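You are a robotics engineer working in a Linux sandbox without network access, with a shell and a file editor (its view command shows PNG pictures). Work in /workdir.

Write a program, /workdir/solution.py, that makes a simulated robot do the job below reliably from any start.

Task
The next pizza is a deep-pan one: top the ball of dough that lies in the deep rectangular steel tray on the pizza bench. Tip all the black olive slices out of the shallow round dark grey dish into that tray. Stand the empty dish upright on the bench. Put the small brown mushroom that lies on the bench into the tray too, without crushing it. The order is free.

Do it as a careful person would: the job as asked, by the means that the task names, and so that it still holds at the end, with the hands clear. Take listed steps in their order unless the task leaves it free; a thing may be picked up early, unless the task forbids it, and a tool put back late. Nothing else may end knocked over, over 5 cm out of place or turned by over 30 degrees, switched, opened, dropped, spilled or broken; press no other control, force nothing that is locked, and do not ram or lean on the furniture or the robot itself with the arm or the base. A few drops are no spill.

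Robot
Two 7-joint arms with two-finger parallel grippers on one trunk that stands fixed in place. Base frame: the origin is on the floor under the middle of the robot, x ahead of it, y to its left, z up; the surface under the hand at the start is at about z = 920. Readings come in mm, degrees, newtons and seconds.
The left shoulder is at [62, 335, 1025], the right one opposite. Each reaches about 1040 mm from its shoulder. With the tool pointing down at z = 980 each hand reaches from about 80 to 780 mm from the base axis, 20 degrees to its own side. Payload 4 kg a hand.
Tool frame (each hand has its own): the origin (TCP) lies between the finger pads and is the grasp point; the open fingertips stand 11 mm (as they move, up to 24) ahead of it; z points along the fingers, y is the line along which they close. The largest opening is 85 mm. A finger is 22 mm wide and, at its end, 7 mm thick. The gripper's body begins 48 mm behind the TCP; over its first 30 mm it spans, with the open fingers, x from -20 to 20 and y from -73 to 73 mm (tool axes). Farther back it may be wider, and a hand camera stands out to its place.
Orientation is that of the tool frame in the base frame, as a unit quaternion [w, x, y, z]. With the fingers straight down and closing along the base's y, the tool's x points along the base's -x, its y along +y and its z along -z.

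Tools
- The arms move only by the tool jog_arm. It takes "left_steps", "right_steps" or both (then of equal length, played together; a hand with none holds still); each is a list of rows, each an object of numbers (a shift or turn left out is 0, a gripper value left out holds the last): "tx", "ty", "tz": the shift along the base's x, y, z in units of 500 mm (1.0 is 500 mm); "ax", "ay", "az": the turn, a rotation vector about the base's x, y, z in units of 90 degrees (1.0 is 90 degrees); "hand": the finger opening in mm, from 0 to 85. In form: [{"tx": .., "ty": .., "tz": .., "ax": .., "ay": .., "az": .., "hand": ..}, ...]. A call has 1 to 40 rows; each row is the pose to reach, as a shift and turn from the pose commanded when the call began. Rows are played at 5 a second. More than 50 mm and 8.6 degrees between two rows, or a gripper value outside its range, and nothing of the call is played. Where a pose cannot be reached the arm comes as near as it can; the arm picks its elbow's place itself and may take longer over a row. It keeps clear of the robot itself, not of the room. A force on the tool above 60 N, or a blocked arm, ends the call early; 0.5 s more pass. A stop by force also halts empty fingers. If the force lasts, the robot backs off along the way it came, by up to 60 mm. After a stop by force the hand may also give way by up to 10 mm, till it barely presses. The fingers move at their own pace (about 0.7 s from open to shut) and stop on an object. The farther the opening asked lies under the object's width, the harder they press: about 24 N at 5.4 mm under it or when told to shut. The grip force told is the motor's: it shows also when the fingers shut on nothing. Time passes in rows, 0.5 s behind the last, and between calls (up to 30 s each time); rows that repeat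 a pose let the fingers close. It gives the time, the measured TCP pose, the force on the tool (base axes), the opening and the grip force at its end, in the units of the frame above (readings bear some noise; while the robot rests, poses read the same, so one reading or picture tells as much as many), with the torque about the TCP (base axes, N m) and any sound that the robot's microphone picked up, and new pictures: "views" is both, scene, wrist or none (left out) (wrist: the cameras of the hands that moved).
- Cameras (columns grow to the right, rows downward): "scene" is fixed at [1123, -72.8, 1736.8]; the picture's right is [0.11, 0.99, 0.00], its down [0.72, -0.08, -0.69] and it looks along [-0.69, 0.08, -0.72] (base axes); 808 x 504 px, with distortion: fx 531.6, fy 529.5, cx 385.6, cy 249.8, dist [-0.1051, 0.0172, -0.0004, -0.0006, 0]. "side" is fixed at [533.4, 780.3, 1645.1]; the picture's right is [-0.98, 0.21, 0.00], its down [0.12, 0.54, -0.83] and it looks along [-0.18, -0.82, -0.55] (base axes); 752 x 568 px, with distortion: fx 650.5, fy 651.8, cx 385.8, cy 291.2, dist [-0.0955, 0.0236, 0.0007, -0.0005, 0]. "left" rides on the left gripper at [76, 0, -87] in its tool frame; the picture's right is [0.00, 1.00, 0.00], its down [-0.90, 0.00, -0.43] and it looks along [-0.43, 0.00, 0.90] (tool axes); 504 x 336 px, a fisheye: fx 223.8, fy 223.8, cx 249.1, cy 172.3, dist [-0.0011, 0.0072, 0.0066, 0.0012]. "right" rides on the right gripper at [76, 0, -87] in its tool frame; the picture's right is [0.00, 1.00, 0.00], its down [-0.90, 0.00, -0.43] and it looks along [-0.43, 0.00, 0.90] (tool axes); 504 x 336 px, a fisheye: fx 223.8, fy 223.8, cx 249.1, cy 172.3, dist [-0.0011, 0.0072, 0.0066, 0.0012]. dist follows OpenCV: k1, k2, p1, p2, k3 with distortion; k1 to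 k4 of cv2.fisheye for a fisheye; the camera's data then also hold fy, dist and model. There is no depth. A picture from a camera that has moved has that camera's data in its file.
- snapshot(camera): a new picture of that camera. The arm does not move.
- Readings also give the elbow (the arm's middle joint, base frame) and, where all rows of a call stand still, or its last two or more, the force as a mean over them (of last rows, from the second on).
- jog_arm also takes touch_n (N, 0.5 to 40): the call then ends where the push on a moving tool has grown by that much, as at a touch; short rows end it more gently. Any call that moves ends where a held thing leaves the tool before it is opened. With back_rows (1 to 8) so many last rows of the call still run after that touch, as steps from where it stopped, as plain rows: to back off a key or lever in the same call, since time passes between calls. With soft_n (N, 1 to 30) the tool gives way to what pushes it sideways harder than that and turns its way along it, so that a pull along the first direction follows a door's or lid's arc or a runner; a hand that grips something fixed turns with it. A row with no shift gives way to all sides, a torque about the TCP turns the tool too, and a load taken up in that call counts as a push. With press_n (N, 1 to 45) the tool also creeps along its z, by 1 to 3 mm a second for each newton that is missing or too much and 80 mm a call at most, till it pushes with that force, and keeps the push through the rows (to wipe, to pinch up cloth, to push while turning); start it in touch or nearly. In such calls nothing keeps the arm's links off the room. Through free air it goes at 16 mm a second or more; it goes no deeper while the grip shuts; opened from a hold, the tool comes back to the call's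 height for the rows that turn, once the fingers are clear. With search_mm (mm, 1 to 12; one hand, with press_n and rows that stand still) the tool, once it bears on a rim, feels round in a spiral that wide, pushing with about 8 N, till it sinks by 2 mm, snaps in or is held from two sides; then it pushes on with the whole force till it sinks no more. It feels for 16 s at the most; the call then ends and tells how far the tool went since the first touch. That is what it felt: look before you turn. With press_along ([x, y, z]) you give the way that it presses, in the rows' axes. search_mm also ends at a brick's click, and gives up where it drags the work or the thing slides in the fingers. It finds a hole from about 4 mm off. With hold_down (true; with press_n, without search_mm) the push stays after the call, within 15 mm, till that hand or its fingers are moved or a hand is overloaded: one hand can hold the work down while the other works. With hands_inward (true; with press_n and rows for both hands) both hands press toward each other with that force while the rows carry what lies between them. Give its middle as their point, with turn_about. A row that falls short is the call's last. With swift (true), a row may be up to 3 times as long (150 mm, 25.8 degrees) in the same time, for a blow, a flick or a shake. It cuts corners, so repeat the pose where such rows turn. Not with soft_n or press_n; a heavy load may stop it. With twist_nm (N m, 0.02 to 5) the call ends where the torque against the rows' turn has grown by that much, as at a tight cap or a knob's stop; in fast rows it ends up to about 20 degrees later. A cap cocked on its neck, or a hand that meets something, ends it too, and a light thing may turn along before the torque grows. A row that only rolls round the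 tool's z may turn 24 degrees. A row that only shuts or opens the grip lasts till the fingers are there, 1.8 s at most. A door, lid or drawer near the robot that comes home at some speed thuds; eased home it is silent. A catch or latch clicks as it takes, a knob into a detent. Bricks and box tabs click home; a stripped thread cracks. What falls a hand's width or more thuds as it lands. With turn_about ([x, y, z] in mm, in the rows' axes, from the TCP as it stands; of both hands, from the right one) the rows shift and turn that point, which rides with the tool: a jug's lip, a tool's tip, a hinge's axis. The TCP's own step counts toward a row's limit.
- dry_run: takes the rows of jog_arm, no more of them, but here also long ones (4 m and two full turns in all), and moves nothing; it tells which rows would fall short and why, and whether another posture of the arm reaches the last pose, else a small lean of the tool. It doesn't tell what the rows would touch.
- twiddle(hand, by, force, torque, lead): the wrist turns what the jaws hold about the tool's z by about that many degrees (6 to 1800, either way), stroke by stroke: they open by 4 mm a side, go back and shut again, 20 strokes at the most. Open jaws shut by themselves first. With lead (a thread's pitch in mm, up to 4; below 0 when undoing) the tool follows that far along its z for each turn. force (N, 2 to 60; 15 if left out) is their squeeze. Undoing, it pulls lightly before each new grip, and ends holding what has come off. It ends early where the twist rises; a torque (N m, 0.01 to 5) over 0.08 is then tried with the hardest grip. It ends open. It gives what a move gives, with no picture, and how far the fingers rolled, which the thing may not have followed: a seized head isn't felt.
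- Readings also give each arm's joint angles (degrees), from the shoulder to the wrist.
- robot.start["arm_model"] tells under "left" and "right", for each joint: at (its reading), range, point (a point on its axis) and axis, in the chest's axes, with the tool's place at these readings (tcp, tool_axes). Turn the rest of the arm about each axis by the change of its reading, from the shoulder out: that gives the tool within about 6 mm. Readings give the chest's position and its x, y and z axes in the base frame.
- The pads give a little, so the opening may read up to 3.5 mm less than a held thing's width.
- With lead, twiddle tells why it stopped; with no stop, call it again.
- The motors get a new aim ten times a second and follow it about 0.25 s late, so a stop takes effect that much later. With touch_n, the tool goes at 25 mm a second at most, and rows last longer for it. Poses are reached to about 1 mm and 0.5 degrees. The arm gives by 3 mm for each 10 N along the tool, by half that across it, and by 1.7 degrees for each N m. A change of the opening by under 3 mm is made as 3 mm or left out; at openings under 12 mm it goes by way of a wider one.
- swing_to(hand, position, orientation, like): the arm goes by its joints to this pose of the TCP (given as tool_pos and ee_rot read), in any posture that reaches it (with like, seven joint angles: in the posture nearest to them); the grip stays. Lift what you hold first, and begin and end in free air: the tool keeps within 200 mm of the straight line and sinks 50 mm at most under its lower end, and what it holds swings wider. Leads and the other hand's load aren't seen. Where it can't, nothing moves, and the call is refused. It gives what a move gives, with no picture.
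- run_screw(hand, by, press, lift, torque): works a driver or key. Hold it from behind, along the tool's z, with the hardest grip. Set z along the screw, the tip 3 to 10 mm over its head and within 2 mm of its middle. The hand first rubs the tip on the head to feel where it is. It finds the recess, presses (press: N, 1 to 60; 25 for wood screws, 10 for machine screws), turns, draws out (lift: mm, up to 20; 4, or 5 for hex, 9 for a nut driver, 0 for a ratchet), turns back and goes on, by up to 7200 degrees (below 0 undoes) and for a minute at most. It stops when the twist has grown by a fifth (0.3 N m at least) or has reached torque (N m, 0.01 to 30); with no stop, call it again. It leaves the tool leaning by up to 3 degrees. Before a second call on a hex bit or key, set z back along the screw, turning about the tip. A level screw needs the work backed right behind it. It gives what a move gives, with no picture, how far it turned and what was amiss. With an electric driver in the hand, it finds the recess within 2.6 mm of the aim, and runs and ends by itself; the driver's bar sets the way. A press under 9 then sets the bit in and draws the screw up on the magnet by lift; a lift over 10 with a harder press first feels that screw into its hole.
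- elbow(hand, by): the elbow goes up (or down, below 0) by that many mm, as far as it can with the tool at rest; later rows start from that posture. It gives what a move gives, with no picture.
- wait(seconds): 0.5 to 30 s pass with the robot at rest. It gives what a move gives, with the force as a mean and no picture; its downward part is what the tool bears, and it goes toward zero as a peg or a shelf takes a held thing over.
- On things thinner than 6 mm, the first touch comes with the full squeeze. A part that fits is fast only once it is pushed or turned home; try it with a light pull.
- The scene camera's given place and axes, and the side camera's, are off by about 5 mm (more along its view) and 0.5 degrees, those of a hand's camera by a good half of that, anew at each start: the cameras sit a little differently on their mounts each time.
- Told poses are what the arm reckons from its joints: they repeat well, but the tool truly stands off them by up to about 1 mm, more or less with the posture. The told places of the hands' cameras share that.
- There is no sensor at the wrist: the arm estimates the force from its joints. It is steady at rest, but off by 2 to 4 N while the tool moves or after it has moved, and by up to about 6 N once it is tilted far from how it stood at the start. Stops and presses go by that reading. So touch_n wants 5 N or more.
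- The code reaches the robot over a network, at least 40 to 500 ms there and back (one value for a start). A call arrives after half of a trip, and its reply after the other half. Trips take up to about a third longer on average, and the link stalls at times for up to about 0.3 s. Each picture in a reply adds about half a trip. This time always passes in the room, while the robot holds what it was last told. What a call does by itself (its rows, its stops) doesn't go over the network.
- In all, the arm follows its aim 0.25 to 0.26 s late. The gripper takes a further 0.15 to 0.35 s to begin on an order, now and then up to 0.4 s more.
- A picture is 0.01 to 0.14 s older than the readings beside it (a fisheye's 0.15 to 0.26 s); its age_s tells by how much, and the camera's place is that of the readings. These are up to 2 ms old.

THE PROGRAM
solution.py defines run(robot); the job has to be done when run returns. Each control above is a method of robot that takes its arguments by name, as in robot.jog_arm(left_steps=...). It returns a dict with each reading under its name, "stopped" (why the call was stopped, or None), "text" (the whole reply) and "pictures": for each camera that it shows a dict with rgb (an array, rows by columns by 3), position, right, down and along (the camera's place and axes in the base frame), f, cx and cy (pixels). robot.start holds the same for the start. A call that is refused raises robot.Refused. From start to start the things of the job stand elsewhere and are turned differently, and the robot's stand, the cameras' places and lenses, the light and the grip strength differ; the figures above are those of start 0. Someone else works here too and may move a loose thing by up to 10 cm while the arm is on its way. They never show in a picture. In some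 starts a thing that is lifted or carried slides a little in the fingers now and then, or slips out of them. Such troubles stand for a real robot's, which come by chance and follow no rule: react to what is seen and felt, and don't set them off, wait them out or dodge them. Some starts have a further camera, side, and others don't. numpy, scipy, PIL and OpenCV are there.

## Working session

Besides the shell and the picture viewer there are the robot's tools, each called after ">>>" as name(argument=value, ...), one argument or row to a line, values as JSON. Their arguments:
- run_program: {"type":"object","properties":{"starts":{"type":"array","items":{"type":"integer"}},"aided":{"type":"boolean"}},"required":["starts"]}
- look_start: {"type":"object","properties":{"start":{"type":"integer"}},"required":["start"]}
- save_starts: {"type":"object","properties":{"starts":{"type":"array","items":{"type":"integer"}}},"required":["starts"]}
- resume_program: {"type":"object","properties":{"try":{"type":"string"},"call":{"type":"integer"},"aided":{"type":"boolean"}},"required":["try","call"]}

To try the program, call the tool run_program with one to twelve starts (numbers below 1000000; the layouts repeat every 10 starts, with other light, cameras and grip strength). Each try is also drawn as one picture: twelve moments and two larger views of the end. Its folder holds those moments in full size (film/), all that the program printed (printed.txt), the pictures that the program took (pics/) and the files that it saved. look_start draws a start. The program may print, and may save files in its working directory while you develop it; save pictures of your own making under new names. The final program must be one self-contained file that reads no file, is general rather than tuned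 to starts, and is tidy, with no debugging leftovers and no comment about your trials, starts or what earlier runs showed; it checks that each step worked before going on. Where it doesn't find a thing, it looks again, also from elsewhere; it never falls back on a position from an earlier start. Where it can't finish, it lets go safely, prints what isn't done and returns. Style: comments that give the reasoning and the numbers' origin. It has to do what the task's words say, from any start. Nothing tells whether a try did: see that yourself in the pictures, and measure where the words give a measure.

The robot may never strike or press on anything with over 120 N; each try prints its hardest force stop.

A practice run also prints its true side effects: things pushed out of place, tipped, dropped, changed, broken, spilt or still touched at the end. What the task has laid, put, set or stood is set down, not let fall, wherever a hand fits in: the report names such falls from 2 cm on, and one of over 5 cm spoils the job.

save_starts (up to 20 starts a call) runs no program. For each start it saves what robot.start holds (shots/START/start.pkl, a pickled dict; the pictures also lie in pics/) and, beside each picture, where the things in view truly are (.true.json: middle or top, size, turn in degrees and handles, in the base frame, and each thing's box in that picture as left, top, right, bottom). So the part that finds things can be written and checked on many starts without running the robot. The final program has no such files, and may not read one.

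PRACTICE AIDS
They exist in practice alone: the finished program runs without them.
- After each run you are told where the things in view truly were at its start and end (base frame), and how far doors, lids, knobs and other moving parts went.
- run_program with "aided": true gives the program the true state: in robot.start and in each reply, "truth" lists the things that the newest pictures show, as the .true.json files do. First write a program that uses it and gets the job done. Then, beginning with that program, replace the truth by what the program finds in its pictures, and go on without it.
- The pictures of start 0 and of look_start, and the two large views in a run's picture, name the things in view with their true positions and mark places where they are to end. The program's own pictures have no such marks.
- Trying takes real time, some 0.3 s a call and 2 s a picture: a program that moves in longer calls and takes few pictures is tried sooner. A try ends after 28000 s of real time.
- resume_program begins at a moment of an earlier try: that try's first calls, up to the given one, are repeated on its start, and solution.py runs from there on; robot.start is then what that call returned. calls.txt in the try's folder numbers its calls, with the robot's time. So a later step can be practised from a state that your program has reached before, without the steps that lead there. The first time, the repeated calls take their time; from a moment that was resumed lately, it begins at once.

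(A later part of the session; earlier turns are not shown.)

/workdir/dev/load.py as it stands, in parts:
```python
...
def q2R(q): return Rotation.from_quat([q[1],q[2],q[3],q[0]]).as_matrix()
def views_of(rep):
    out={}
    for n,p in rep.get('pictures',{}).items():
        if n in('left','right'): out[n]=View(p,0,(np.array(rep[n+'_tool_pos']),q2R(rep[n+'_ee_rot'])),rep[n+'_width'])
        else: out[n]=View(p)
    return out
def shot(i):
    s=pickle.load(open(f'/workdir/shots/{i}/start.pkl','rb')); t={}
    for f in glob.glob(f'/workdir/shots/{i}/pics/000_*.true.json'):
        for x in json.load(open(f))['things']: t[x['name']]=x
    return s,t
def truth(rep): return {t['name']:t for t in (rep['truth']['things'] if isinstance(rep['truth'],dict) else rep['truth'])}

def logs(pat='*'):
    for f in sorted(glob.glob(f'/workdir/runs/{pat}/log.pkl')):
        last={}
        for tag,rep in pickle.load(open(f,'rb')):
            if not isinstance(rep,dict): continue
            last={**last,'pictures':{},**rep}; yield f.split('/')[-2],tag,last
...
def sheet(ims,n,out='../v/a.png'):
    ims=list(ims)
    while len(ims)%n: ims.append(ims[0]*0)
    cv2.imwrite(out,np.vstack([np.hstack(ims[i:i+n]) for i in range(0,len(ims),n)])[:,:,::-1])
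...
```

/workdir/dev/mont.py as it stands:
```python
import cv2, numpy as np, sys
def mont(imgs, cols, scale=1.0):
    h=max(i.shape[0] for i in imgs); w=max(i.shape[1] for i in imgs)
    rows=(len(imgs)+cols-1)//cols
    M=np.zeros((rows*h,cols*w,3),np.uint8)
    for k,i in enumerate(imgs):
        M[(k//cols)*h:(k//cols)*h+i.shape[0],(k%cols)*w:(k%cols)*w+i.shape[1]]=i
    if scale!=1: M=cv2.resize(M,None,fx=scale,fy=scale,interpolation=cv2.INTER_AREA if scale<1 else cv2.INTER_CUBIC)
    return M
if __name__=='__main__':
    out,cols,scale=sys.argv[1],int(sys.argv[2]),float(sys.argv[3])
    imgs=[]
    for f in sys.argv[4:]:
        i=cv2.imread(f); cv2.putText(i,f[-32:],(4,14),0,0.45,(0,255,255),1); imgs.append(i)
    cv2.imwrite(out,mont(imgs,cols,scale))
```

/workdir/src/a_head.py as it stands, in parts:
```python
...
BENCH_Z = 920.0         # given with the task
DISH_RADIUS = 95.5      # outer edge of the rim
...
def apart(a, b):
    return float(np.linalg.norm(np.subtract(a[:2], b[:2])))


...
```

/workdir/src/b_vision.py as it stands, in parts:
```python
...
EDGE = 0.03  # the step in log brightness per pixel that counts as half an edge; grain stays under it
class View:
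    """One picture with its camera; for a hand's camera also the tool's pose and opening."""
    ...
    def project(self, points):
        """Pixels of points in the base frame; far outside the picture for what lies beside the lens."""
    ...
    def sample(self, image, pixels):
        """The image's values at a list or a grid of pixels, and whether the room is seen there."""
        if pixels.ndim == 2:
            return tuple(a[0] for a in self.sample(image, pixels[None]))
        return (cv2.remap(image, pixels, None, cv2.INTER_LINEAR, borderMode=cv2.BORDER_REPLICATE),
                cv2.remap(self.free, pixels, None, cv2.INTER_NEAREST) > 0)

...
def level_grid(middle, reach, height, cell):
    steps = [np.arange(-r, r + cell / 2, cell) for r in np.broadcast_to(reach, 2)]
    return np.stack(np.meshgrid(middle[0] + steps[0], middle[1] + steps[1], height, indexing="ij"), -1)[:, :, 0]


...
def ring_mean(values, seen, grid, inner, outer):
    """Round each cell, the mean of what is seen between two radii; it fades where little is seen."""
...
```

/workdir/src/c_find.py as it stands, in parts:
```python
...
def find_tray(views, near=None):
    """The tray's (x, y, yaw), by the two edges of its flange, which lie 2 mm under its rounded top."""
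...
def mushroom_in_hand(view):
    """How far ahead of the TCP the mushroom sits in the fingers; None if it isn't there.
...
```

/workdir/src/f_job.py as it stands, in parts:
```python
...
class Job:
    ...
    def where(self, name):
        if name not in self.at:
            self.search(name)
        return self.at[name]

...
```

```bash
cd /workdir/dev && cat > t26.py <<'E'
from load import *
# moves of things while not held, and slides while held
cur=None
for run_,tag,r in logs(sys.argv[1]):
    if run_!=cur: cur=run_; last={}
    if 'truth' not in r or not r['truth']: continue
    if r.get('call') not in (None,'snapshot'): continue
    for n,x in truth(r).items():
        if n not in('mushroom','stoneware dish','dough tray'): continue
        c=np.array(x.get('centre'))
        held=(n=='mushroom' and ('lay_mush' in tag or 'lay_mush' in last.get(n,(0,''))[1])) or (n=='stoneware dish' and any(k in tag or k in last.get(n,(0,''))[1] for k in('pour','stand_dish')))
        if n in last and not held and np.linalg.norm(c-last[n][0])>(8 if n!='dough tray' else 1): print(run_,r['time_s'],n,last[n][0],'->',c,tag[-50:],'| prev',last[n][2],last[n][1][-40:])
        last[n]=(c,tag,r['time_s'])
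E
python3 t26.py '0*'
```

```text
002_start0 12.4 mushroom [316. 215. 942.] -> [316. 215. 994.] lift | prev 11.0 w47
002_start0 13.8 mushroom [316. 215. 994.] -> [316. 215. 943.] down | prev 12.4 lift
002_start0 34.9 stoneware dish [375. -89. 949.] -> [375. -89. 991.] l50 | prev 33.5 l10
002_start0 41.3 stoneware dish [375. -90. 992.] -> [376. -88. 944.] down | prev 39.3 l50
003_start9 25.6 stoneware dish [453. -10. 944.] -> [452. -11. 956.] l10 | prev 23.1 shut
003_start9 27.7 stoneware dish [452. -11. 956.] -> [ 452.  -11. 1071.] lift | prev 25.6 l10
003_start9 32.5 stoneware dish [ 452.  -11. 1071.] -> [ 657.  184. 1089.] a15 | prev 27.7 lift
003_start9 35.1 stoneware dish [ 657.  184. 1089.] -> [ 660.  178. 1094.] a30 | prev 32.5 a15
003_start9 37.5 stoneware dish [ 660.  178. 1094.] -> [ 663.  167. 1083.] a45 | prev 35.1 a30
003_start9 39.8 stoneware dish [ 663.  167. 1083.] -> [ 668.  152. 1087.] a60 | prev 37.5 a45
003_start9 42.5 stoneware dish [ 668.  152. 1087.] -> [ 675.  129. 1092.] a75 | prev 39.8 a60
003_start9 44.9 stoneware dish [ 675.  129. 1092.] -> [ 683.  108. 1100.] a90 | prev 42.5 a75
003_start9 47.4 stoneware dish [ 683.  108. 1100.] -> [ 692.   85. 1107.] a105 | prev 44.9 a90
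003_start9 49.9 stoneware dish [ 692.   85. 1107.] -> [ 701.   60. 1110.] a120 | prev 47.4 a105
003_start9 56.4 stoneware dish [ 701.   60. 1110.] -> [ 447.  -24. 1071.] back | prev 49.9 a120
003_start9 58.7 stoneware dish [ 447.  -24. 1071.] -> [448. -24. 967.] down | prev 56.4 back
003_start9 60.4 stoneware dish [448. -24. 967.] -> [448. -24. 953.] down | prev 58.7 down
003_start9 63.5 stoneware dish [448. -24. 953.] -> [449. -26. 944.] open | prev 60.4 down
004_start0 11.7 mushroom [316. 215. 942.] -> [317. 215. 994.] lift | prev 10.3 w43
004_start0 13.1 mushroom [317. 215. 994.] -> [317. 215. 942.] down | prev 11.7 lift
004_start1 15.8 mushroom [337. 120. 942.] -> [427. 145. 943.] lift | prev 13.6 w39
004_start3 23.2 mushroom [479.  99. 942.] -> [479.  99. 993.] lift | prev 21.8 w0
004_start3 24.8 mushroom [479.  99. 993.] -> [480.  99. 942.] down | prev 23.2 lift
004_start5 10.7 mushroom [481. 229. 942.] -> [481. 230. 994.] lift | prev 9.2 w46.5
004_start5 12.3 mushroom [481. 230. 994.] -> [482. 230. 942.] down | prev 10.7 lift
005_start1 8.0 mushroom [337. 120. 942.] -> [337. 120. 957.] lift | prev 7.1 hold
005_start1 9.0 mushroom [337. 120. 957.] -> [337. 120. 942.] down | prev 8.0 lift
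005_start1 17.1 mushroom [337. 120. 942.] -> [337. 120. 957.] lift | prev 16.1 hold
005_start1 18.0 mushroom [337. 120. 957.] -> [337. 120. 942.] down | prev 17.1 lift
005_start1 53.5 mushroom [336. 120. 942.] -> [336. 120. 957.] lift | prev 52.5 hold
005_start1 54.5 mushroom [336. 120. 957.] -> [336. 120. 942.] down | prev 53.5 lift
005_start3 9.6 mushroom [479.  99. 942.] -> [479.  99. 957.] lift | prev 8.6 hold
005_start3 10.7 mushroom [479.  99. 957.] -> [479.  99. 942.] down | prev 9.6 lift
005_start3 19.3 mushroom [479.  99. 942.] -> [480.  99. 957.] lift | prev 18.2 hold
005_start3 20.3 mushroom [480.  99. 957.] -> [479.  99. 942.] down | prev 19.3 lift
005_start3 29.0 mushroom [479.  99. 942.] -> [479.  99. 957.] lift | prev 27.9 hold
005_start3 30.0 mushroom [479.  99. 957.] -> [479.  99. 942.] down | prev 29.0 lift
005_start3 38.6 mushroom [479.  99. 942.] -> [479.  99. 957.] lift | prev 37.6 hold
005_start3 39.7 mushroom [479.  99. 957.] -> [480.  98. 942.] down | prev 38.6 lift
005_start3 48.3 mushroom [479.  98. 942.] -> [479.  99. 957.] lift | prev 47.2 hold
005_start3 49.4 mushroom [479.  99. 957.] -> [479.  98. 942.] down | prev 48.3 lift
005_start3 58.0 mushroom [479.  97. 942.] -> [479.  98. 956.] lift | prev 56.9 hold
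005_start3 59.0 mushroom [479.  98. 956.] -> [479.  98. 942.] down | prev 58.0 lift
006_start0 13.9 stoneware dish [378. -93. 943.] -> [378. -93. 954.] l10 | prev 12.7 shut
006_start0 15.8 stoneware dish [378. -93. 954.] -> [ 378.  -94. 1059.] lift | prev 13.9 l10
006_start0 24.2 stoneware dish [ 378.  -94. 1059.] -> [ 632.   14. 1104.] 90 | prev 15.8 lift
006_start0 27.0 stoneware dish [ 632.   14. 1104.] -> [ 643.  -36. 1104.] 120 | prev 24.2 90
006_start0 32.9 stoneware dish [ 643.  -36. 1104.] -> [ 379. -104. 1058.] back | prev 27.0 120
006_start0 34.3 stoneware dish [ 379. -104. 1058.] -> [ 379. -104.  963.] down | prev 32.9 back
006_start0 35.6 stoneware dish [ 379. -104.  963.] -> [ 381. -103.  949.] down | prev 34.3 down
006_start0 47.7 stoneware dish [ 382. -104.  943.] -> [ 382. -104.  953.] l10 | prev 46.1 shut
006_start0 49.6 stoneware dish [ 382. -104.  953.] -> [ 385. -106. 1054.] lift | prev 47.7 l10
006_start0 58.2 stoneware dish [ 385. -106. 1054.] -> [ 637.   19. 1101.] 90 | prev 49.6 lift
006_start0 61.0 stoneware dish [ 637.   19. 1101.] -> [ 654.  -26. 1107.] 120 | prev 58.2 90
006_start0 66.5 stoneware dish [ 654.  -26. 1107.] -> [ 390. -102. 1051.] back | prev 61.0 120
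006_start0 67.8 stoneware dish [ 390. -102. 1051.] -> [ 392. -103.  947.] down | prev 66.5 back
006_start0 71.5 stoneware dish [ 393. -101.  952.] -> [ 396. -100.  943.] open | prev 69.2 down
006_start0 81.4 stoneware dish [ 388. -105.  947.] -> [ 387. -105. 1052.] lift | prev 79.6 l10
006_start0 90.7 stoneware dish [ 387. -105. 1052.] -> [ 631.   12. 1106.] 90 | prev 81.4 lift
006_start0 93.5 stoneware dish [ 631.   12. 1106.] -> [ 647.  -38. 1106.] 120 | prev 90.7 90
006_start0 99.1 stoneware dish [ 647.  -38. 1106.] -> [ 390. -109. 1048.] back | prev 93.5 120
006_start0 100.7 stoneware dish [ 390. -109. 1048.] -> [ 389. -108.  954.] down | prev 99.1 back
006_start0 102.3 stoneware dish [ 389. -108.  954.] -> [ 391. -107.  943.] down | prev 100.7 down
006_start0 113.6 stoneware dish [ 389. -106.  943.] -> [ 389. -104.  951.] l10 | prev 112.1 shut
006_start0 115.4 stoneware dish [ 389. -104.  951.] -> [ 389. -104. 1057.] lift | prev 113.6 l10
006_start0 123.5 stoneware dish [ 389. -104. 1057.] -> [ 633.   12. 1108.] 90 | prev 115.4 lift
006_start0 126.3 stoneware dish [ 633.   12. 1108.] -> [ 651.  -36. 1111.] 120 | prev 123.5 90
006_start0 131.5 stoneware dish [ 651.  -36. 1111.] -> [ 389. -105. 1056.] back | prev 126.3 120
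006_start0 133.1 stoneware dish [ 389. -105. 1056.] -> [ 388. -105.  962.] down | prev 131.5 back
006_start0 134.5 stoneware dish [ 388. -105.  962.] -> [ 389. -105.  944.] down | prev 133.1 down
007_start11 13.6 stoneware dish [ 351. -113.  943.] -> [ 350. -113.  954.] l10 | prev 12.4 shut
007_start11 15.6 stoneware dish [ 350. -113.  954.] -> [ 351. -113. 1059.] lift | prev 13.6 l10
007_start11 18.7 stoneware dish [ 351. -113. 1059.] -> [ 502.   39. 1085.] 25 | prev 15.6 lift
007_start11 21.1 stoneware dish [ 502.   39. 1085.] -> [ 531.   52. 1086.] 45 | prev 18.7 25
007_start11 23.1 stoneware dish [ 531.   52. 1086.] -> [ 555.   48. 1090.] 60 | prev 21.1 45
007_start11 24.9 stoneware dish [ 555.   48. 1090.] -> [ 571.   33. 1100.] 75 | prev 23.1 60
007_start11 26.7 stoneware dish [ 571.   33. 1100.] -> [ 584.   14. 1109.] 90 | prev 24.9 75
007_start11 28.4 stoneware dish [ 584.   14. 1109.] -> [ 594.  -10. 1117.] 105 | prev 26.7 90
007_start11 30.4 stoneware dish [ 594.  -10. 1117.] -> [ 602.  -34. 1112.] 120 | prev 28.4 105
007_start11 35.5 stoneware dish [ 602.  -34. 1112.] -> [ 351. -113. 1058.] back | prev 30.4 120
007_start11 37.0 stoneware dish [ 351. -113. 1058.] -> [ 354. -113.  963.] down | prev 35.5 back
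007_start11 38.4 stoneware dish [ 354. -113.  963.] -> [ 354. -114.  947.] down | prev 37.0 down
007_start11 45.8 stoneware dish [ 355. -114.  943.] -> [362. -63. 982.] at | prev 43.6 pre
007_start11 48.4 stoneware dish [362. -63. 982.] -> [355. -73. 987.] shut | prev 45.8 at
007_start11 49.6 stoneware dish [355. -73. 987.] -> [385. -52. 943.] l10 | prev 48.4 shut
007_start11 84.9 stoneware dish [386. -55. 943.] -> [386. -54. 954.] l10 | prev 83.5 shut
007_start11 86.7 stoneware dish [386. -54. 954.] -> [ 385.  -57. 1057.] lift | prev 84.9 l10
007_start11 89.5 stoneware dish [ 385.  -57. 1057.] -> [ 501.   35. 1083.] 25 | prev 86.7 lift
007_start11 91.9 stoneware dish [ 501.   35. 1083.] -> [ 530.   48. 1085.] 45 | prev 89.5 25
007_start11 93.8 stoneware dish [ 530.   48. 1085.] -> [ 553.   45. 1089.] 60 | prev 91.9 45
007_start11 95.6 stoneware dish [ 553.   45. 1089.] -> [ 568.   30. 1099.] 75 | prev 93.8 60
007_start11 97.6 stoneware dish [ 568.   30. 1099.] -> [ 581.   11. 1107.] 90 | prev 95.6 75
007_start11 99.5 stoneware dish [ 581.   11. 1107.] -> [ 591.  -12. 1114.] 105 | prev 97.6 90
007_start11 101.4 stoneware dish [ 591.  -12. 1114.] -> [ 599.  -36. 1109.] 120 | prev 99.5 105
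007_start11 107.6 stoneware dish [ 599.  -36. 1109.] -> [ 389.  -55. 1057.] back | prev 101.4 120
007_start11 109.0 stoneware dish [ 389.  -55. 1057.] -> [388. -55. 963.] down | prev 107.6 back
007_start11 109.0 dough tray [610. -30. 970.] -> [614. -30. 970.] down | prev 107.6 back
007_start11 110.5 stoneware dish [388. -55. 963.] -> [389. -55. 948.] down | prev 109.0 down
007_start11 121.7 stoneware dish [390. -55. 943.] -> [390. -54. 953.] l10 | prev 120.4 shut
007_start11 124.4 stoneware dish [390. -54. 953.] -> [ 390.  -52. 1057.] lift | prev 121.7 l10
007_start11 127.9 stoneware dish [ 390.  -52. 1057.] -> [ 501.   42. 1085.] 25 | prev 124.4 lift
007_start11 130.3 stoneware dish [ 501.   42. 1085.] -> [ 531.   55. 1087.] 45 | prev 127.9 25
007_start11 132.3 stoneware dish [ 531.   55. 1087.] -> [ 555.   51. 1092.] 60 | prev 130.3 45
007_start11 134.1 stoneware dish [ 555.   51. 1092.] -> [ 572.   34. 1101.] 75 | prev 132.3 60
007_start11 135.8 stoneware dish [ 572.   34. 1101.] -> [ 586.   15. 1110.] 90 | prev 134.1 75
007_start11 137.6 stoneware dish [ 586.   15. 1110.] -> [ 595.  -10. 1117.] 105 | prev 135.8 90
007_start11 139.4 stoneware dish [ 595.  -10. 1117.] -> [ 603.  -33. 1113.] 120 | prev 137.6 105
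007_start11 144.9 stoneware dish [ 603.  -33. 1113.] -> [ 391.  -56. 1058.] back | prev 139.4 120
007_start11 147.1 stoneware dish [ 391.  -56. 1058.] -> [391. -55. 963.] down | prev 144.9 back
007_start11 148.4 stoneware dish [391. -55. 963.] -> [392. -55. 945.] down | prev 147.1 down
007_start4 15.0 stoneware dish [397. -14. 943.] -> [396. -14. 955.] l10 | prev 13.8 shut
007_start4 17.6 stoneware dish [396. -14. 955.] -> [ 397.  -14. 1059.] lift | prev 15.0 l10
007_start4 20.6 stoneware dish [ 397.  -14. 1059.] -> [ 554.   87. 1085.] 25 | prev 17.6 lift
007_start4 23.2 stoneware dish [ 554.   87. 1085.] -> [ 583.  101. 1084.] 45 | prev 20.6 25
007_start4 25.3 stoneware dish [ 583.  101. 1084.] -> [ 606.   97. 1088.] 60 | prev 23.2 45
007_start4 27.1 stoneware dish [ 606.   97. 1088.] -> [ 621.   83. 1099.] 75 | prev 25.3 60
007_start4 28.9 stoneware dish [ 621.   83. 1099.] -> [ 634.   62. 1106.] 90 | prev 27.1 75
007_start4 30.8 stoneware dish [ 634.   62. 1106.] -> [ 644.   40. 1115.] 105 | prev 28.9 90
007_start4 32.6 stoneware dish [ 644.   40. 1115.] -> [ 652.   17. 1111.] 120 | prev 30.8 105
007_start4 37.6 stoneware dish [ 652.   17. 1111.] -> [ 396.  -22. 1057.] back | prev 32.6 120
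007_start4 39.2 stoneware dish [ 396.  -22. 1057.] -> [395. -22. 963.] down | prev 37.6 back
007_start4 40.6 stoneware dish [395. -22. 963.] -> [396. -22. 948.] down | prev 39.2 down
007_start4 53.1 stoneware dish [398. -22. 943.] -> [397. -22. 954.] l10 | prev 51.1 shut
007_start4 55.0 stoneware dish [397. -22. 954.] -> [ 397.  -23. 1060.] lift | prev 53.1 l10
007_start4 57.9 stoneware dish [ 397.  -23. 1060.] -> [ 554.   89. 1085.] 25 | prev 55.0 lift
007_start4 60.3 stoneware dish [ 554.   89. 1085.] -> [ 583.  102. 1087.] 45 | prev 57.9 25
007_start4 62.7 stoneware dish [ 583.  102. 1087.] -> [ 606.   98. 1091.] 60 | prev 60.3 45
007_start4 64.5 stoneware dish [ 606.   98. 1091.] -> [ 623.   83. 1100.] 75 | prev 62.7 60
007_start4 66.3 stoneware dish [ 623.   83. 1100.] -> [ 636.   63. 1109.] 90 | prev 64.5 75
007_start4 68.2 stoneware dish [ 636.   63. 1109.] -> [ 642.   40. 1113.] 105 | prev 66.3 90
007_start4 70.0 stoneware dish [ 642.   40. 1113.] -> [ 650.   17. 1109.] 120 | prev 68.2 105
007_start4 75.0 stoneware dish [ 650.   17. 1109.] -> [ 401.  -27. 1056.] back | prev 70.0 120
007_start4 76.5 stoneware dish [ 401.  -27. 1056.] -> [402. -26. 962.] down | prev 75.0 back
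007_start4 77.9 stoneware dish [402. -26. 962.] -> [402. -27. 949.] down | prev 76.5 down
007_start4 90.3 stoneware dish [403. -29. 944.] -> [403. -28. 955.] l10 | prev 88.9 shut
007_start4 93.3 stoneware dish [403. -28. 955.] -> [ 407.  -29. 1058.] lift | prev 90.3 l10
007_start4 96.4 stoneware dish [ 407.  -29. 1058.] -> [ 556.   87. 1083.] 25 | prev 93.3 lift
007_start4 99.0 stoneware dish [ 556.   87. 1083.] -> [ 584.  101. 1083.] 45 | prev 96.4 25
007_start4 101.2 stoneware dish [ 584.  101. 1083.] -> [ 608.   97. 1087.] 60 | prev 99.0 45
007_start4 103.8 stoneware dish [ 608.   97. 1087.] -> [ 622.   83. 1096.] 75 | prev 101.2 60
007_start4 105.7 stoneware dish [ 622.   83. 1096.] -> [ 636.   64. 1104.] 90 | prev 103.8 75
007_start4 107.5 stoneware dish [ 636.   64. 1104.] -> [ 646.   41. 1112.] 105 | prev 105.7 90
007_start4 109.4 stoneware dish [ 646.   41. 1112.] -> [ 652.   18. 1108.] 120 | prev 107.5 105
007_start4 115.2 stoneware dish [ 652.   18. 1108.] -> [ 410.  -27. 1057.] back | prev 109.4 120
007_start4 116.8 stoneware dish [ 410.  -27. 1057.] -> [410. -27. 962.] down | prev 115.2 back
007_start4 118.2 stoneware dish [410. -27. 962.] -> [410. -27. 950.] down | prev 116.8 down
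007_start4 131.7 stoneware dish [413. -25. 943.] -> [413. -26. 954.] l10 | prev 129.5 shut
007_start4 133.5 stoneware dish [413. -26. 954.] -> [ 413.  -26. 1059.] lift | prev 131.7 l10
007_start4 136.5 stoneware dish [ 413.  -26. 1059.] -> [ 553.   91. 1085.] 25 | prev 133.5 lift
007_start4 139.2 stoneware dish [ 553.   91. 1085.] -> [ 583.  104. 1087.] 45 | prev 136.5 25
007_start4 141.4 stoneware dish [ 583.  104. 1087.] -> [ 608.  100. 1092.] 60 | prev 139.2 45
007_start4 143.9 stoneware dish [ 608.  100. 1092.] -> [ 623.   84. 1101.] 75 | prev 141.4 60
007_start4 145.8 stoneware dish [ 623.   84. 1101.] -> [ 636.   63. 1110.] 90 | prev 143.9 75
007_start4 147.6 stoneware dish [ 636.   63. 1110.] -> [ 646.   40. 1118.] 105 | prev 145.8 90
007_start4 149.4 stoneware dish [ 646.   40. 1118.] -> [ 653.   16. 1113.] 120 | prev 147.6 105
007_start4 155.3 stoneware dish [ 653.   16. 1113.] -> [ 413.  -26. 1058.] back | prev 149.4 120
007_start4 156.7 stoneware dish [ 413.  -26. 1058.] -> [413. -27. 964.] down | prev 155.3 back
007_start4 158.2 stoneware dish [413. -27. 964.] -> [414. -27. 945.] down | prev 156.7 down
007_start8 13.9 stoneware dish [ 401. -113.  943.] -> [ 402. -113.  954.] l10 | prev 12.0 shut
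007_start8 15.8 stoneware dish [ 402. -113.  954.] -> [ 402. -112. 1058.] lift | prev 13.9 l10
007_start8 19.4 stoneware dish [ 402. -112. 1058.] -> [ 552.   39. 1084.] 25 | prev 15.8 lift
007_start8 21.7 stoneware dish [ 552.   39. 1084.] -> [ 583.   52. 1086.] 45 | prev 19.4 25
007_start8 23.7 stoneware dish [ 583.   52. 1086.] -> [ 607.   47. 1092.] 60 | prev 21.7 45
007_start8 25.4 stoneware dish [ 607.   47. 1092.] -> [ 623.   31. 1101.] 75 | prev 23.7 60
007_start8 27.2 stoneware dish [ 623.   31. 1101.] -> [ 637.   11. 1110.] 90 | prev 25.4 75
007_start8 29.1 stoneware dish [ 637.   11. 1110.] -> [ 647.  -13. 1118.] 105 | prev 27.2 90
007_start8 30.9 stoneware dish [ 647.  -13. 1118.] -> [ 654.  -37. 1112.] 120 | prev 29.1 105
007_start8 35.9 stoneware dish [ 654.  -37. 1112.] -> [ 401. -115. 1058.] back | prev 30.9 120
007_start8 38.2 stoneware dish [ 401. -115. 1058.] -> [ 402. -114.  964.] down | prev 35.9 back
007_start8 39.6 stoneware dish [ 402. -114.  964.] -> [ 402. -114.  945.] down | prev 38.2 down
007_start8 50.6 stoneware dish [ 403. -115.  943.] -> [ 403. -114.  954.] l10 | prev 48.9 shut
007_start8 52.3 stoneware dish [ 403. -114.  954.] -> [ 403. -114. 1058.] lift | prev 50.6 l10
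007_start8 55.3 stoneware dish [ 403. -114. 1058.] -> [ 553.   40. 1083.] 25 | prev 52.3 lift
007_start8 57.7 stoneware dish [ 553.   40. 1083.] -> [ 584.   53. 1086.] 45 | prev 55.3 25
007_start8 59.7 stoneware dish [ 584.   53. 1086.] -> [ 607.   49. 1090.] 60 | prev 57.7 45
007_start8 61.4 stoneware dish [ 607.   49. 1090.] -> [ 623.   32. 1100.] 75 | prev 59.7 60
007_start8 63.2 stoneware dish [ 623.   32. 1100.] -> [ 637.   12. 1109.] 90 | prev 61.4 75
007_start8 65.0 stoneware dish [ 637.   12. 1109.] -> [ 647.  -11. 1116.] 105 | prev 63.2 90
007_start8 66.7 stoneware dish [ 647.  -11. 1116.] -> [ 654.  -36. 1112.] 120 | prev 65.0 105
007_start8 71.9 stoneware dish [ 654.  -36. 1112.] -> [ 403. -114. 1057.] back | prev 66.7 120
007_start8 74.0 stoneware dish [ 403. -114. 1057.] -> [ 404. -114.  963.] down | prev 71.9 back
007_start8 75.3 stoneware dish [ 404. -114.  963.] -> [ 404. -114.  945.] down | prev 74.0 down
007_start8 88.1 stoneware dish [ 407. -115.  952.] -> [ 407. -115. 1058.] lift | prev 86.3 l10
007_start8 91.4 stoneware dish [ 407. -115. 1058.] -> [ 554.   38. 1083.] 25 | prev 88.1 lift
007_start8 93.8 stoneware dish [ 554.   38. 1083.] -> [ 583.   51. 1084.] 45 | prev 91.4 25
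007_start8 95.8 stoneware dish [ 583.   51. 1084.] -> [ 607.   47. 1090.] 60 | prev 93.8 45
007_start8 97.7 stoneware dish [ 607.   47. 1090.] -> [ 622.   31. 1099.] 75 | prev 95.8 60
007_start8 99.4 stoneware dish [ 622.   31. 1099.] -> [ 636.   12. 1109.] 90 | prev 97.7 75
007_start8 101.2 stoneware dish [ 636.   12. 1109.] -> [ 646.  -12. 1116.] 105 | prev 99.4 90
007_start8 103.0 stoneware dish [ 646.  -12. 1116.] -> [ 653.  -36. 1111.] 120 | prev 101.2 105
007_start8 108.3 stoneware dish [ 653.  -36. 1111.] -> [ 407. -115. 1056.] back | prev 103.0 120
007_start8 109.7 stoneware dish [ 407. -115. 1056.] -> [ 407. -116.  962.] down | prev 108.3 back
007_start8 111.0 stoneware dish [ 407. -116.  962.] -> [ 407. -116.  944.] down | prev 109.7 down
007_start8 122.1 stoneware dish [ 409. -116.  943.] -> [ 408. -116.  952.] l10 | prev 120.6 shut
007_start8 123.8 stoneware dish [ 408. -116.  952.] -> [ 409. -115. 1057.] lift | prev 122.1 l10
007_start8 126.8 stoneware dish [ 409. -115. 1057.] -> [ 553.   40. 1085.] 25 | prev 123.8 lift
007_start8 129.3 stoneware dish [ 553.   40. 1085.] -> [ 583.   53. 1087.] 45 | prev 126.8 25
007_start8 131.2 stoneware dish [ 583.   53. 1087.] -> [ 608.   48. 1091.] 60 | prev 129.3 45
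007_start8 133.0 stoneware dish [ 608.   48. 1091.] -> [ 624.   32. 1101.] 75 | prev 131.2 60
007_start8 134.9 stoneware dish [ 624.   32. 1101.] -> [ 638.   11. 1109.] 90 | prev 133.0 75
007_start8 136.7 stoneware dish [ 638.   11. 1109.] -> [ 645.  -13. 1112.] 105 | prev 134.9 90
007_start8 138.4 stoneware dish [ 645.  -13. 1112.] -> [ 651.  -35. 1107.] 120 | prev 136.7 105
007_start8 143.4 stoneware dish [ 651.  -35. 1107.] -> [ 409. -123. 1058.] back | prev 138.4 120
007_start8 144.8 stoneware dish [ 409. -123. 1058.] -> [ 409. -124.  963.] down | prev 143.4 back
007_start8 146.2 stoneware dish [ 409. -124.  963.] -> [ 411. -122.  949.] down | prev 144.8 down
008_start11 46.1 stoneware dish [ 355. -114.  943.] -> [355. -92. 943.]  | prev 45.3 
008_start11 46.8 stoneware dish [355. -92. 943.] -> [355. -62. 943.]  | prev 46.1 
008_start11 52.2 stoneware dish [355. -62. 943.] -> [346. -78. 983.]  | prev 50.0 
013_start3 60.0 mushroom [473.  91. 972.] -> [462. 108. 940.] mushroom_is_in_tray/search/outlooks/views | prev 55.6 move_mushroom/<lambda>/view
013_start7 30.7 mushroom [307. 202. 940.] -> [292. 201. 939.] mushroom_is_in_tray/search/outlooks/views | prev 27.1 move_mushroom/<lambda>/view
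```

```bash
cd /workdir && ls runs/025_start18/film | head -20; python3 -c "
import cv2,glob
for f in sorted(glob.glob('runs/025_start18/film/*'))[-3:]:
    im=cv2.imread(f); print(f, None if im is None else im.shape)"; ls runs/025_start18; ls runs/025_start18/pics | tail -5
```

```text
00_0s.png
01_11s.png
02_29s.png
03_42s.png
04_58s.png
05_66s.png
06_76s.png
07_96s.png
08_111s.png
09_129s.png
10_152s.png
11_166s.png
runs/025_start18/film/09_129s.png (400, 640, 3)
runs/025_start18/film/10_152s.png (400, 640, 3)
runs/025_start18/film/11_166s.png (400, 640, 3)
calls.txt
film
film.png
log.pkl
pics
printed.txt
solution.py
148_side.png
149_right.json
149_right.png
151_right.json
151_right.png
```

```bash
cd /workdir/dev && cat > t27.py <<'E'
from load import *
# the last fixed-camera picture of each run, cropped round tray and dish
runs={}
for run_,tag,r in logs(sys.argv[1]):
    d=runs.setdefault(run_,{})
    for n,p in r['pictures'].items():
        if n in('scene','side'): d[n]=p
    if r.get('call') is None:
        d['tray']=find_tray(list(views_of(r).values()))
ims=[]
for k,d in runs.items():
    v=View(d['scene']); c=v.project(np.array([[d['tray'][0]-70,d['tray'][1],930.]]))[0]
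    f=v.camera['f']/np.linalg.norm(v.position-[d['tray'][0]-70,d['tray'][1],930.])*330
    im=cv2.getRectSubPix(d['scene']['rgb'],(int(2*f),int(1.7*f)),tuple(map(float,c)))
    im=cv2.resize(im,(400,340),interpolation=cv2.INTER_CUBIC)
    cv2.putText(im,k,(5,15),0,0.5,(255,255,0),1); ims.append(im)
sheet(ims,4 if len(ims)<=12 else 5)
E
python3 t27.py '02[345]*'
```

```text
(no output)
```

View /workdir/v/a.png

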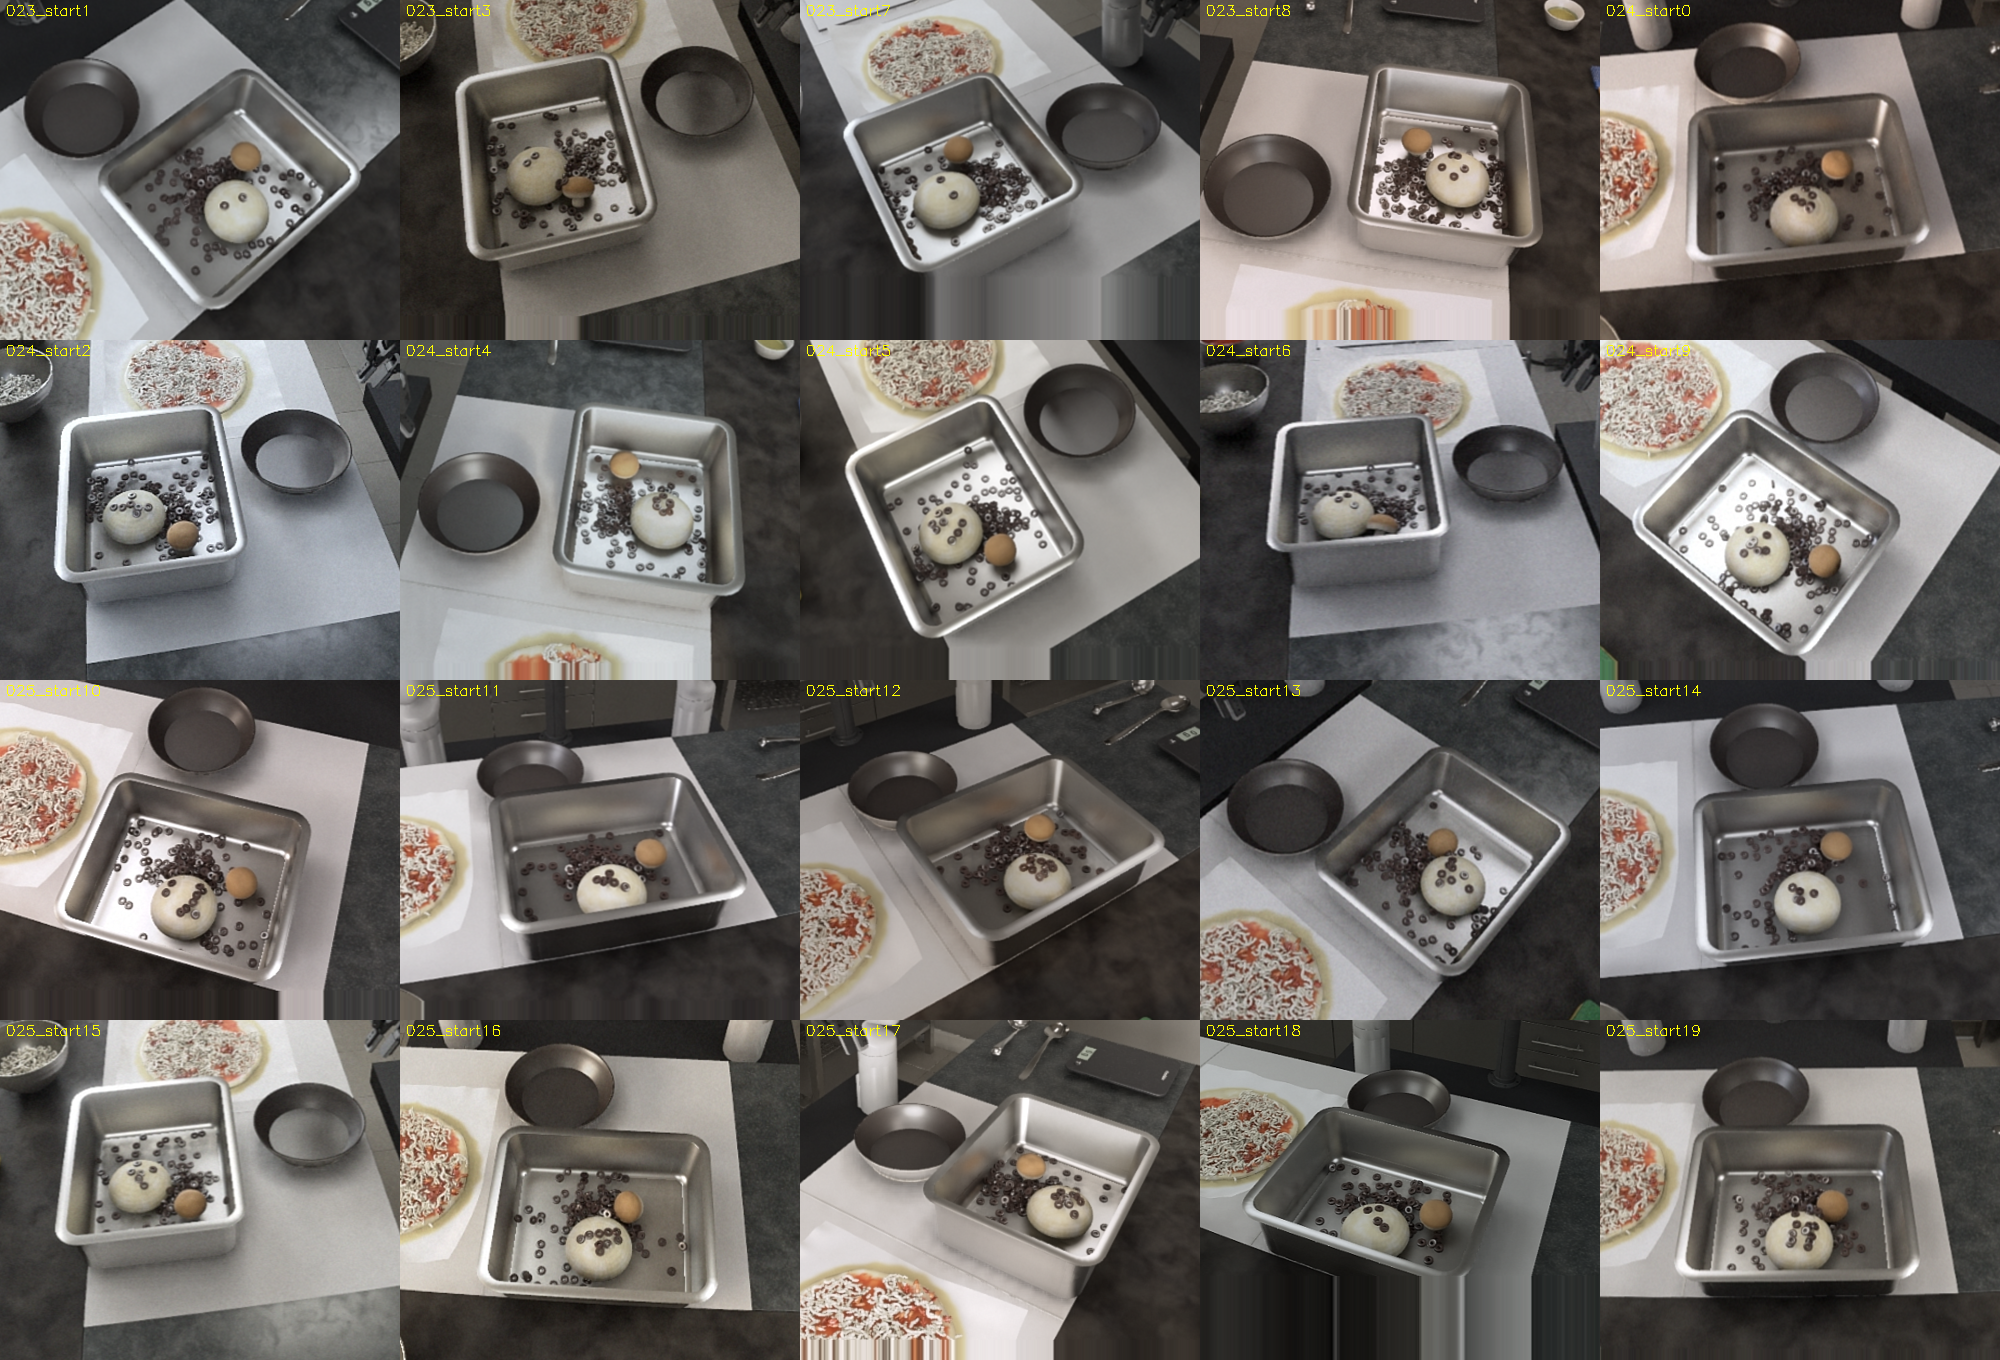

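```bash
cd /workdir/dev && cat > t28.py <<'E'
from load import *
# true slide of the held thing in the tool frame
out={}
for run_,tag,r in logs(sys.argv[1]):
    if r.get('call')!='snapshot' or not r.get('truth'): continue
    s=r['kw']['camera']
    if s not in('left','right'): continue
    name='mushroom' if 'holds' in tag else 'stoneware dish' if ('measure_dish' in tag or 'take_wall' in tag) else None
    x=truth(r).get(name)
    if not x: continue
    c=(np.array(x['centre'])-r[s+'_tool_pos'])@q2R(r[s+'_ee_rot'])
    out.setdefault((run_,name),[]).append(c)
for (k,n),v in out.items():
    v=np.array(v); d=np.linalg.norm(v-v[0],axis=1)
    if d.max()>float(sys.argv[2]): print(k,n,np.round(d).astype(int), np.round(v[d.argmax()]-v[0]))
E
python3 t28.py '02[345]*' 3
cat > t29.py <<'E'
from load import *
# tray estimates from the pictures of each search during the job
cur=None; buf=[]
def flush():
    if buf:
        f=find_tray([b[0] for b in buf],near); each=[find_tray([b[0]],near) for b in buf]
        res.append((None if f is None else round(apart(f,near)),sum(e is not None for e in each),len(each)))
for run_,tag,r in logs(sys.argv[1]):
    if run_!=cur:
        if cur: flush(); print(cur,res)
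        cur=run_; res=[]; buf=[]; near=np.r_[truth(r)['dough tray']['centre'][:2],90]
    if r.get('call')=='snapshot' and 'pour/search' in tag:
        n=r['kw']['camera']
        if n=='scene': flush(); buf=[]
        buf.append((views_of(r)[n],))
flush(); print(cur,res)
E
python3 t29.py '02[345]*'
```

```text
023_start7 stoneware dish [0 1 1 2 9 2 1 1 1] [-0. -5. -8.]
023_start8 stoneware dish [ 0  1  1  2 12  1  2  1  1] [  4.   4. -10.]
024_start0 stoneware dish [0 1 0 3 9 8 8 8 8] [-4.  3. -8.]
024_start2 stoneware dish [0 1 3 3 5 7 7 6 7] [-6. -2.  2.]
024_start4 stoneware dish [0 1 1 0 5 8 6 6 7] [-7. -1.  4.]
024_start5 stoneware dish [ 0  6  8  7  6  9 10 10  9] [-6. -2.  8.]
024_start6 stoneware dish [0 1 0 1 7 1 1 1 1] [-1. -3. -7.]
024_start9 stoneware dish [ 0  1  1  2 11  9  9  9  9] [-10.  -5.  -1.]
025_start10 stoneware dish [ 0  1  1  4 12 14 14 14 15] [-14.  -4.  -1.]
025_start11 stoneware dish [0 1 3 3 3 5 4 4 4] [-2.  1.  4.]
025_start12 stoneware dish [0 3 4 4 5 5 4 4 3] [-2. -3.  4.]
025_start14 stoneware dish [0 4 4 5 5 7 5 6 6] [-5. -2.  5.]
025_start16 stoneware dish [0 1 1 1 7 1 1 1 1] [-1. -2. -6.]
025_start17 stoneware dish [0 2 1 1 5 4 3 3 2] [-2. -3. -3.]
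025_start18 mushroom [  0  22  31 139 139   0   0   0   1] [ -0.   2. 139.]
025_start18 stoneware dish [0 1 1 2 9 1 1 1 1] [ 1.  4. -8.]
025_start19 stoneware dish [ 0  1  1  2  2  9  9 10  9] [-9. -3.  3.]
023_start1 [(6, 2, 3), (7, 2, 3), (6, 2, 3)]
023_start3 [(8, 2, 3), (7, 2, 3), (6, 2, 3)]
023_start7 [(10, 2, 3), (9, 2, 3), (9, 2, 3)]
023_start8 [(4, 2, 3), (4, 2, 3), (5, 2, 3)]
024_start0 [(3, 2, 3), (4, 2, 3), (3, 2, 3)]
024_start2 [(5, 2, 3), (5, 2, 3), (6, 2, 3)]
024_start4 [(8, 2, 3), (6, 2, 3), (7, 2, 3)]
024_start5 [(7, 2, 3), (6, 2, 3), (5, 2, 3)]
024_start6 [(9, 2, 3), (9, 2, 3), (11, 2, 3)]
024_start9 [(6, 2, 3), (6, 2, 3), (6, 2, 3)]
025_start10 [(4, 2, 3), (5, 2, 3), (4, 2, 3)]
025_start11 [(7, 2, 3), (10, 2, 3), (4, 2, 3)]
025_start12 [(7, 2, 3), (7, 2, 3), (8, 2, 3)]
025_start13 [(2, 2, 3), (2, 2, 3), (3, 2, 3)]
025_start14 [(3, 2, 3), (3, 2, 3), (2, 2, 3)]
025_start15 [(10, 2, 3), (10, 2, 3), (10, 2, 3)]
025_start16 [(4, 2, 3), (4, 2, 3), (4, 2, 3)]
025_start17 [(2, 2, 3), (2, 2, 3), (1, 2, 3)]
025_start18 [(4, 2, 3), (4, 2, 3), (4, 2, 3)]
025_start19 [(6, 2, 3), (6, 2, 3), (5, 2, 3)]
```

```bash
cd /workdir/dev && python3 -c "
from load import *
print([(i,len(shot(i)[0]['pictures'])) for i in range(40) if len(shot(i)[0]['pictures'])!=4])
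for i in range(40):
    s=shot(i)[0]; print(i,np.round(s['pictures']['scene']['position']),np.round(s['right_tool_pos']),np.round(s['left_tool_pos']),np.round(s['chest position']),end=' | ' if i%2==0 else '\n')
"
```

```text
[]
0 [1123.  -73. 1737.] [ 335. -170. 1271.] [ 332.  176. 1270.] [   0.   -0. 1025.] | 1 [ 799. -368. 1848.] [ 350. -137. 1271.] [ 354.  129. 1271.] [  -0.    0. 1025.]
2 [ 662.  621. 1691.] [ 374. -335. 1129.] [ 348.  143. 1271.] [   0.    0. 1025.] | 3 [ 622.  538. 1808.] [ 352. -132. 1271.] [ 341.  158. 1271.] [   0.   -0. 1025.]
4 [ 549. -548. 1773.] [ 349. -140. 1271.] [ 333.  175. 1271.] [   0.   -0. 1025.] | 5 [ 694.  406. 1828.] [ 373. -335. 1129.] [ 345.  151. 1272.] [   0.    0. 1025.]
6 [ 568. 1015. 1791.] [ 346. -148. 1271.] [ 328.  183. 1271.] [  -0.   -0. 1025.] | 7 [ 783.  650. 1696.] [ 352. -132. 1271.] [ 309.  214. 1272.] [   0.   -0. 1025.]
8 [ 566. -650. 1712.] [ 332. -176. 1272.] [ 359.  116. 1271.] [   0.    0. 1025.] | 9 [ 938.  321. 1832.] [ 374. -336. 1129.] [ 334.  172. 1271.] [  -0.    0. 1025.]
10 [1008.  130. 1853.] [ 335. -171. 1271.] [ 343.  154. 1271.] [   0.   -0. 1025.] | 11 [1143. -184. 1576.] [ 336. -171. 1271.] [ 361.  107. 1271.] [  -0.    0. 1025.]
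12 [1152. -342. 1595.] [ 363.  -96. 1270.] [ 342.  158. 1271.] [   0.    0. 1025.] | 13 [ 844. -436. 1776.] [ 352. -133. 1270.] [ 354.  130. 1271.] [  -0.    0. 1025.]
14 [1028.  -62. 1796.] [ 374. -336. 1129.] [ 321.  195. 1272.] [   0.    0. 1025.] | 15 [ 560.  698. 1724.] [ 346. -147. 1271.] [ 336.  169. 1271.] [  -0.   -0. 1025.]
16 [ 976.   29. 1802.] [ 352. -133. 1272.] [ 338.  163. 1270.] [   0.    0. 1025.] | 17 [ 828. -657. 1597.] [ 374. -336. 1129.] [ 340.  160. 1271.] [   0.   -0. 1025.]
18 [1188.  228. 1605.] [ 357. -119. 1271.] [ 343.  156. 1271.] [   0.   -0. 1025.] | 19 [1178.   92. 1717.] [ 362. -101. 1270.] [ 331.  180. 1271.] [  -0.   -0. 1025.]
20 [ 884.  332. 1885.] [ 356. -120. 1271.] [ 347.  146. 1271.] [  -0.   -0. 1025.] | 21 [ 783. -423. 1826.] [ 338. -164. 1271.] [ 340.  160. 1271.] [  -0.   -0. 1025.]
22 [ 730.  612. 1679.] [ 373. -336. 1129.] [ 345.  151. 1271.] [   0.   -0. 1025.] | 23 [ 511.  683. 1673.] [ 342. -156. 1271.] [ 349.  140. 1270.] [   0.   -0. 1025.]
24 [ 734.  571. 1833.] [ 362. -103. 1270.] [ 326.  187. 1271.] [  -0.    0. 1025.] | 25 [1143.  252. 1662.] [ 359. -113. 1271.] [ 344.  152. 1271.] [  -0.    0. 1025.]
26 [ 901. -512. 1618.] [ 338. -166. 1271.] [ 355.  124. 1270.] [   0.    0. 1025.] | 27 [ 557. -584. 1830.] [ 374. -336. 1129.] [ 309.  214. 1270.] [   0.    0. 1025.]
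28 [1192.  -98. 1634.] [ 344. -151. 1271.] [ 355.  125. 1271.] [   0.    0. 1025.] | 29 [ 936.  750. 2093.] [ 360. -108. 1271.] [ 327.  185. 1271.] [  -0.   -0. 1025.]
30 [1043.  428. 1690.] [ 344. -152. 1271.] [ 338.  165. 1271.] [   0.    0. 1025.] | 31 [ 807. -526. 1736.] [ 355. -127. 1271.] [ 360.  109. 1271.] [  -0.    0. 1025.]
32 [1054.  215. 1835.] [ 350. -136. 1272.] [ 323.  193. 1271.] [  -0.    0. 1025.] | 33 [ 447.  626. 1742.] [ 358. -117. 1270.] [ 348.  144. 1271.] [   0.   -0. 1025.]
34 [ 394.  582. 1748.] [ 373. -335. 1129.] [ 340.  159. 1271.] [  -0.    0. 1025.] | 35 [1048.  146. 1798.] [ 351. -134. 1271.] [ 336.  168. 1271.] [   0.   -0. 1025.]
36 [ 573.  606. 1744.] [ 359. -112. 1271.] [ 342.  158. 1271.] [   0.   -0. 1025.] | 37 [ 661.  766. 2046.] [ 374. -335. 1129.] [ 343.  156. 1271.] [  -0.    0. 1025.]
38 [ 675.  571. 1805.] [ 350. -137. 1271.] [ 345.  149. 1271.] [   0.   -0. 1025.] | 39 [ 953.  445. 1819.] [ 359. -111. 1271.] [ 333.  174. 1271.] [  -0.   -0. 1025.]
```

```bash
cd /workdir/dev && cat > t30.py <<'E'
from load import *
# in-hand depth of the mushroom against truth
out={}
for run_,tag,r in logs(sys.argv[1]):
    if r.get('call')!='snapshot' or 'holds' not in tag: continue
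    s=r['kw']['camera']; x=truth(r).get('mushroom')
    c=(np.array(x['centre'])-r[s+'_tool_pos'])@q2R(r[s+'_ee_rot'])
    d=mushroom_in_hand(views_of(r)[s])
    out.setdefault(run_,[]).append(f"{'--' if d is None else round(d)}/{round(c[2])}")
for k,v in out.items(): print(k,' '.join(v))
E
python3 t30.py '02[345]*'
cat > t31.py <<'E'
from load import *
ims=[]
for i in map(int,sys.argv[1:]):
    s,t=shot(i); V=views_of(s); home=np.array(t['stoneware dish']['centre'][:2])
    grid=level_grid(home,400,BENCH_Z,4); row=[]
    for n in('scene','side'):
        v=V[n]; px=v.project(grid)
        e,seen=v.sample((np.linalg.norm(v.slope,axis=2)>EDGE).astype(np.float32),px)
        m=ring_mean(np.where(seen,e,1),np.ones_like(seen),grid,0,DISH_RADIUS)
        im=v.sample(v.camera['rgb'],px)[0].copy(); im[e>0.5]=(255,255,0)
        im[m<0.01]=(0,255,0); im[(m>=0.01)&(m<0.03)]=(0,120,255)
        ims.append(cv2.resize(im[::-1,::-1],None,fx=1.5,fy=1.5))
sheet(ims,6)
E
python3 t31.py 0 1 2 3 4 5 6 7 8 9 11 17
```

```text
023_start1 2/11 2/10 1/10 1/10
023_start3 0/9 -1/8 0/9 -2/7
023_start7 -1/10 0/10 -1/10 2/11
023_start8 1/10 1/10 1/11 2/11
024_start0 0/10 -1/10 -1/11 -1/9
024_start2 -1/10 -1/10 -1/10 -3/10
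024_start4 2/11 1/11 4/12 2/12
024_start5 1/10 1/11 1/10 2/10
024_start6 2/10 3/10 3/10 2/9
024_start9 0/10 0/10 0/10 -2/10
025_start10 -1/11 1/13 1/12 2/12
025_start11 1/10 1/10 1/11 1/11
025_start12 1/10 -1/10 0/10 1/10
025_start13 6/9 5/10 6/9 7/9
025_start14 2/10 2/11 1/9 3/13
025_start15 0/10 0/11 0/10 1/10
025_start16 3/10 3/10 3/10 2/10
025_start17 -2/10 -2/11 -2/11 -2/10
025_start18 1/10 20/31 24/40 --/148 --/148 0/10 0/10 0/10 0/9
025_start19 0/10 1/10 0/10 1/9
```

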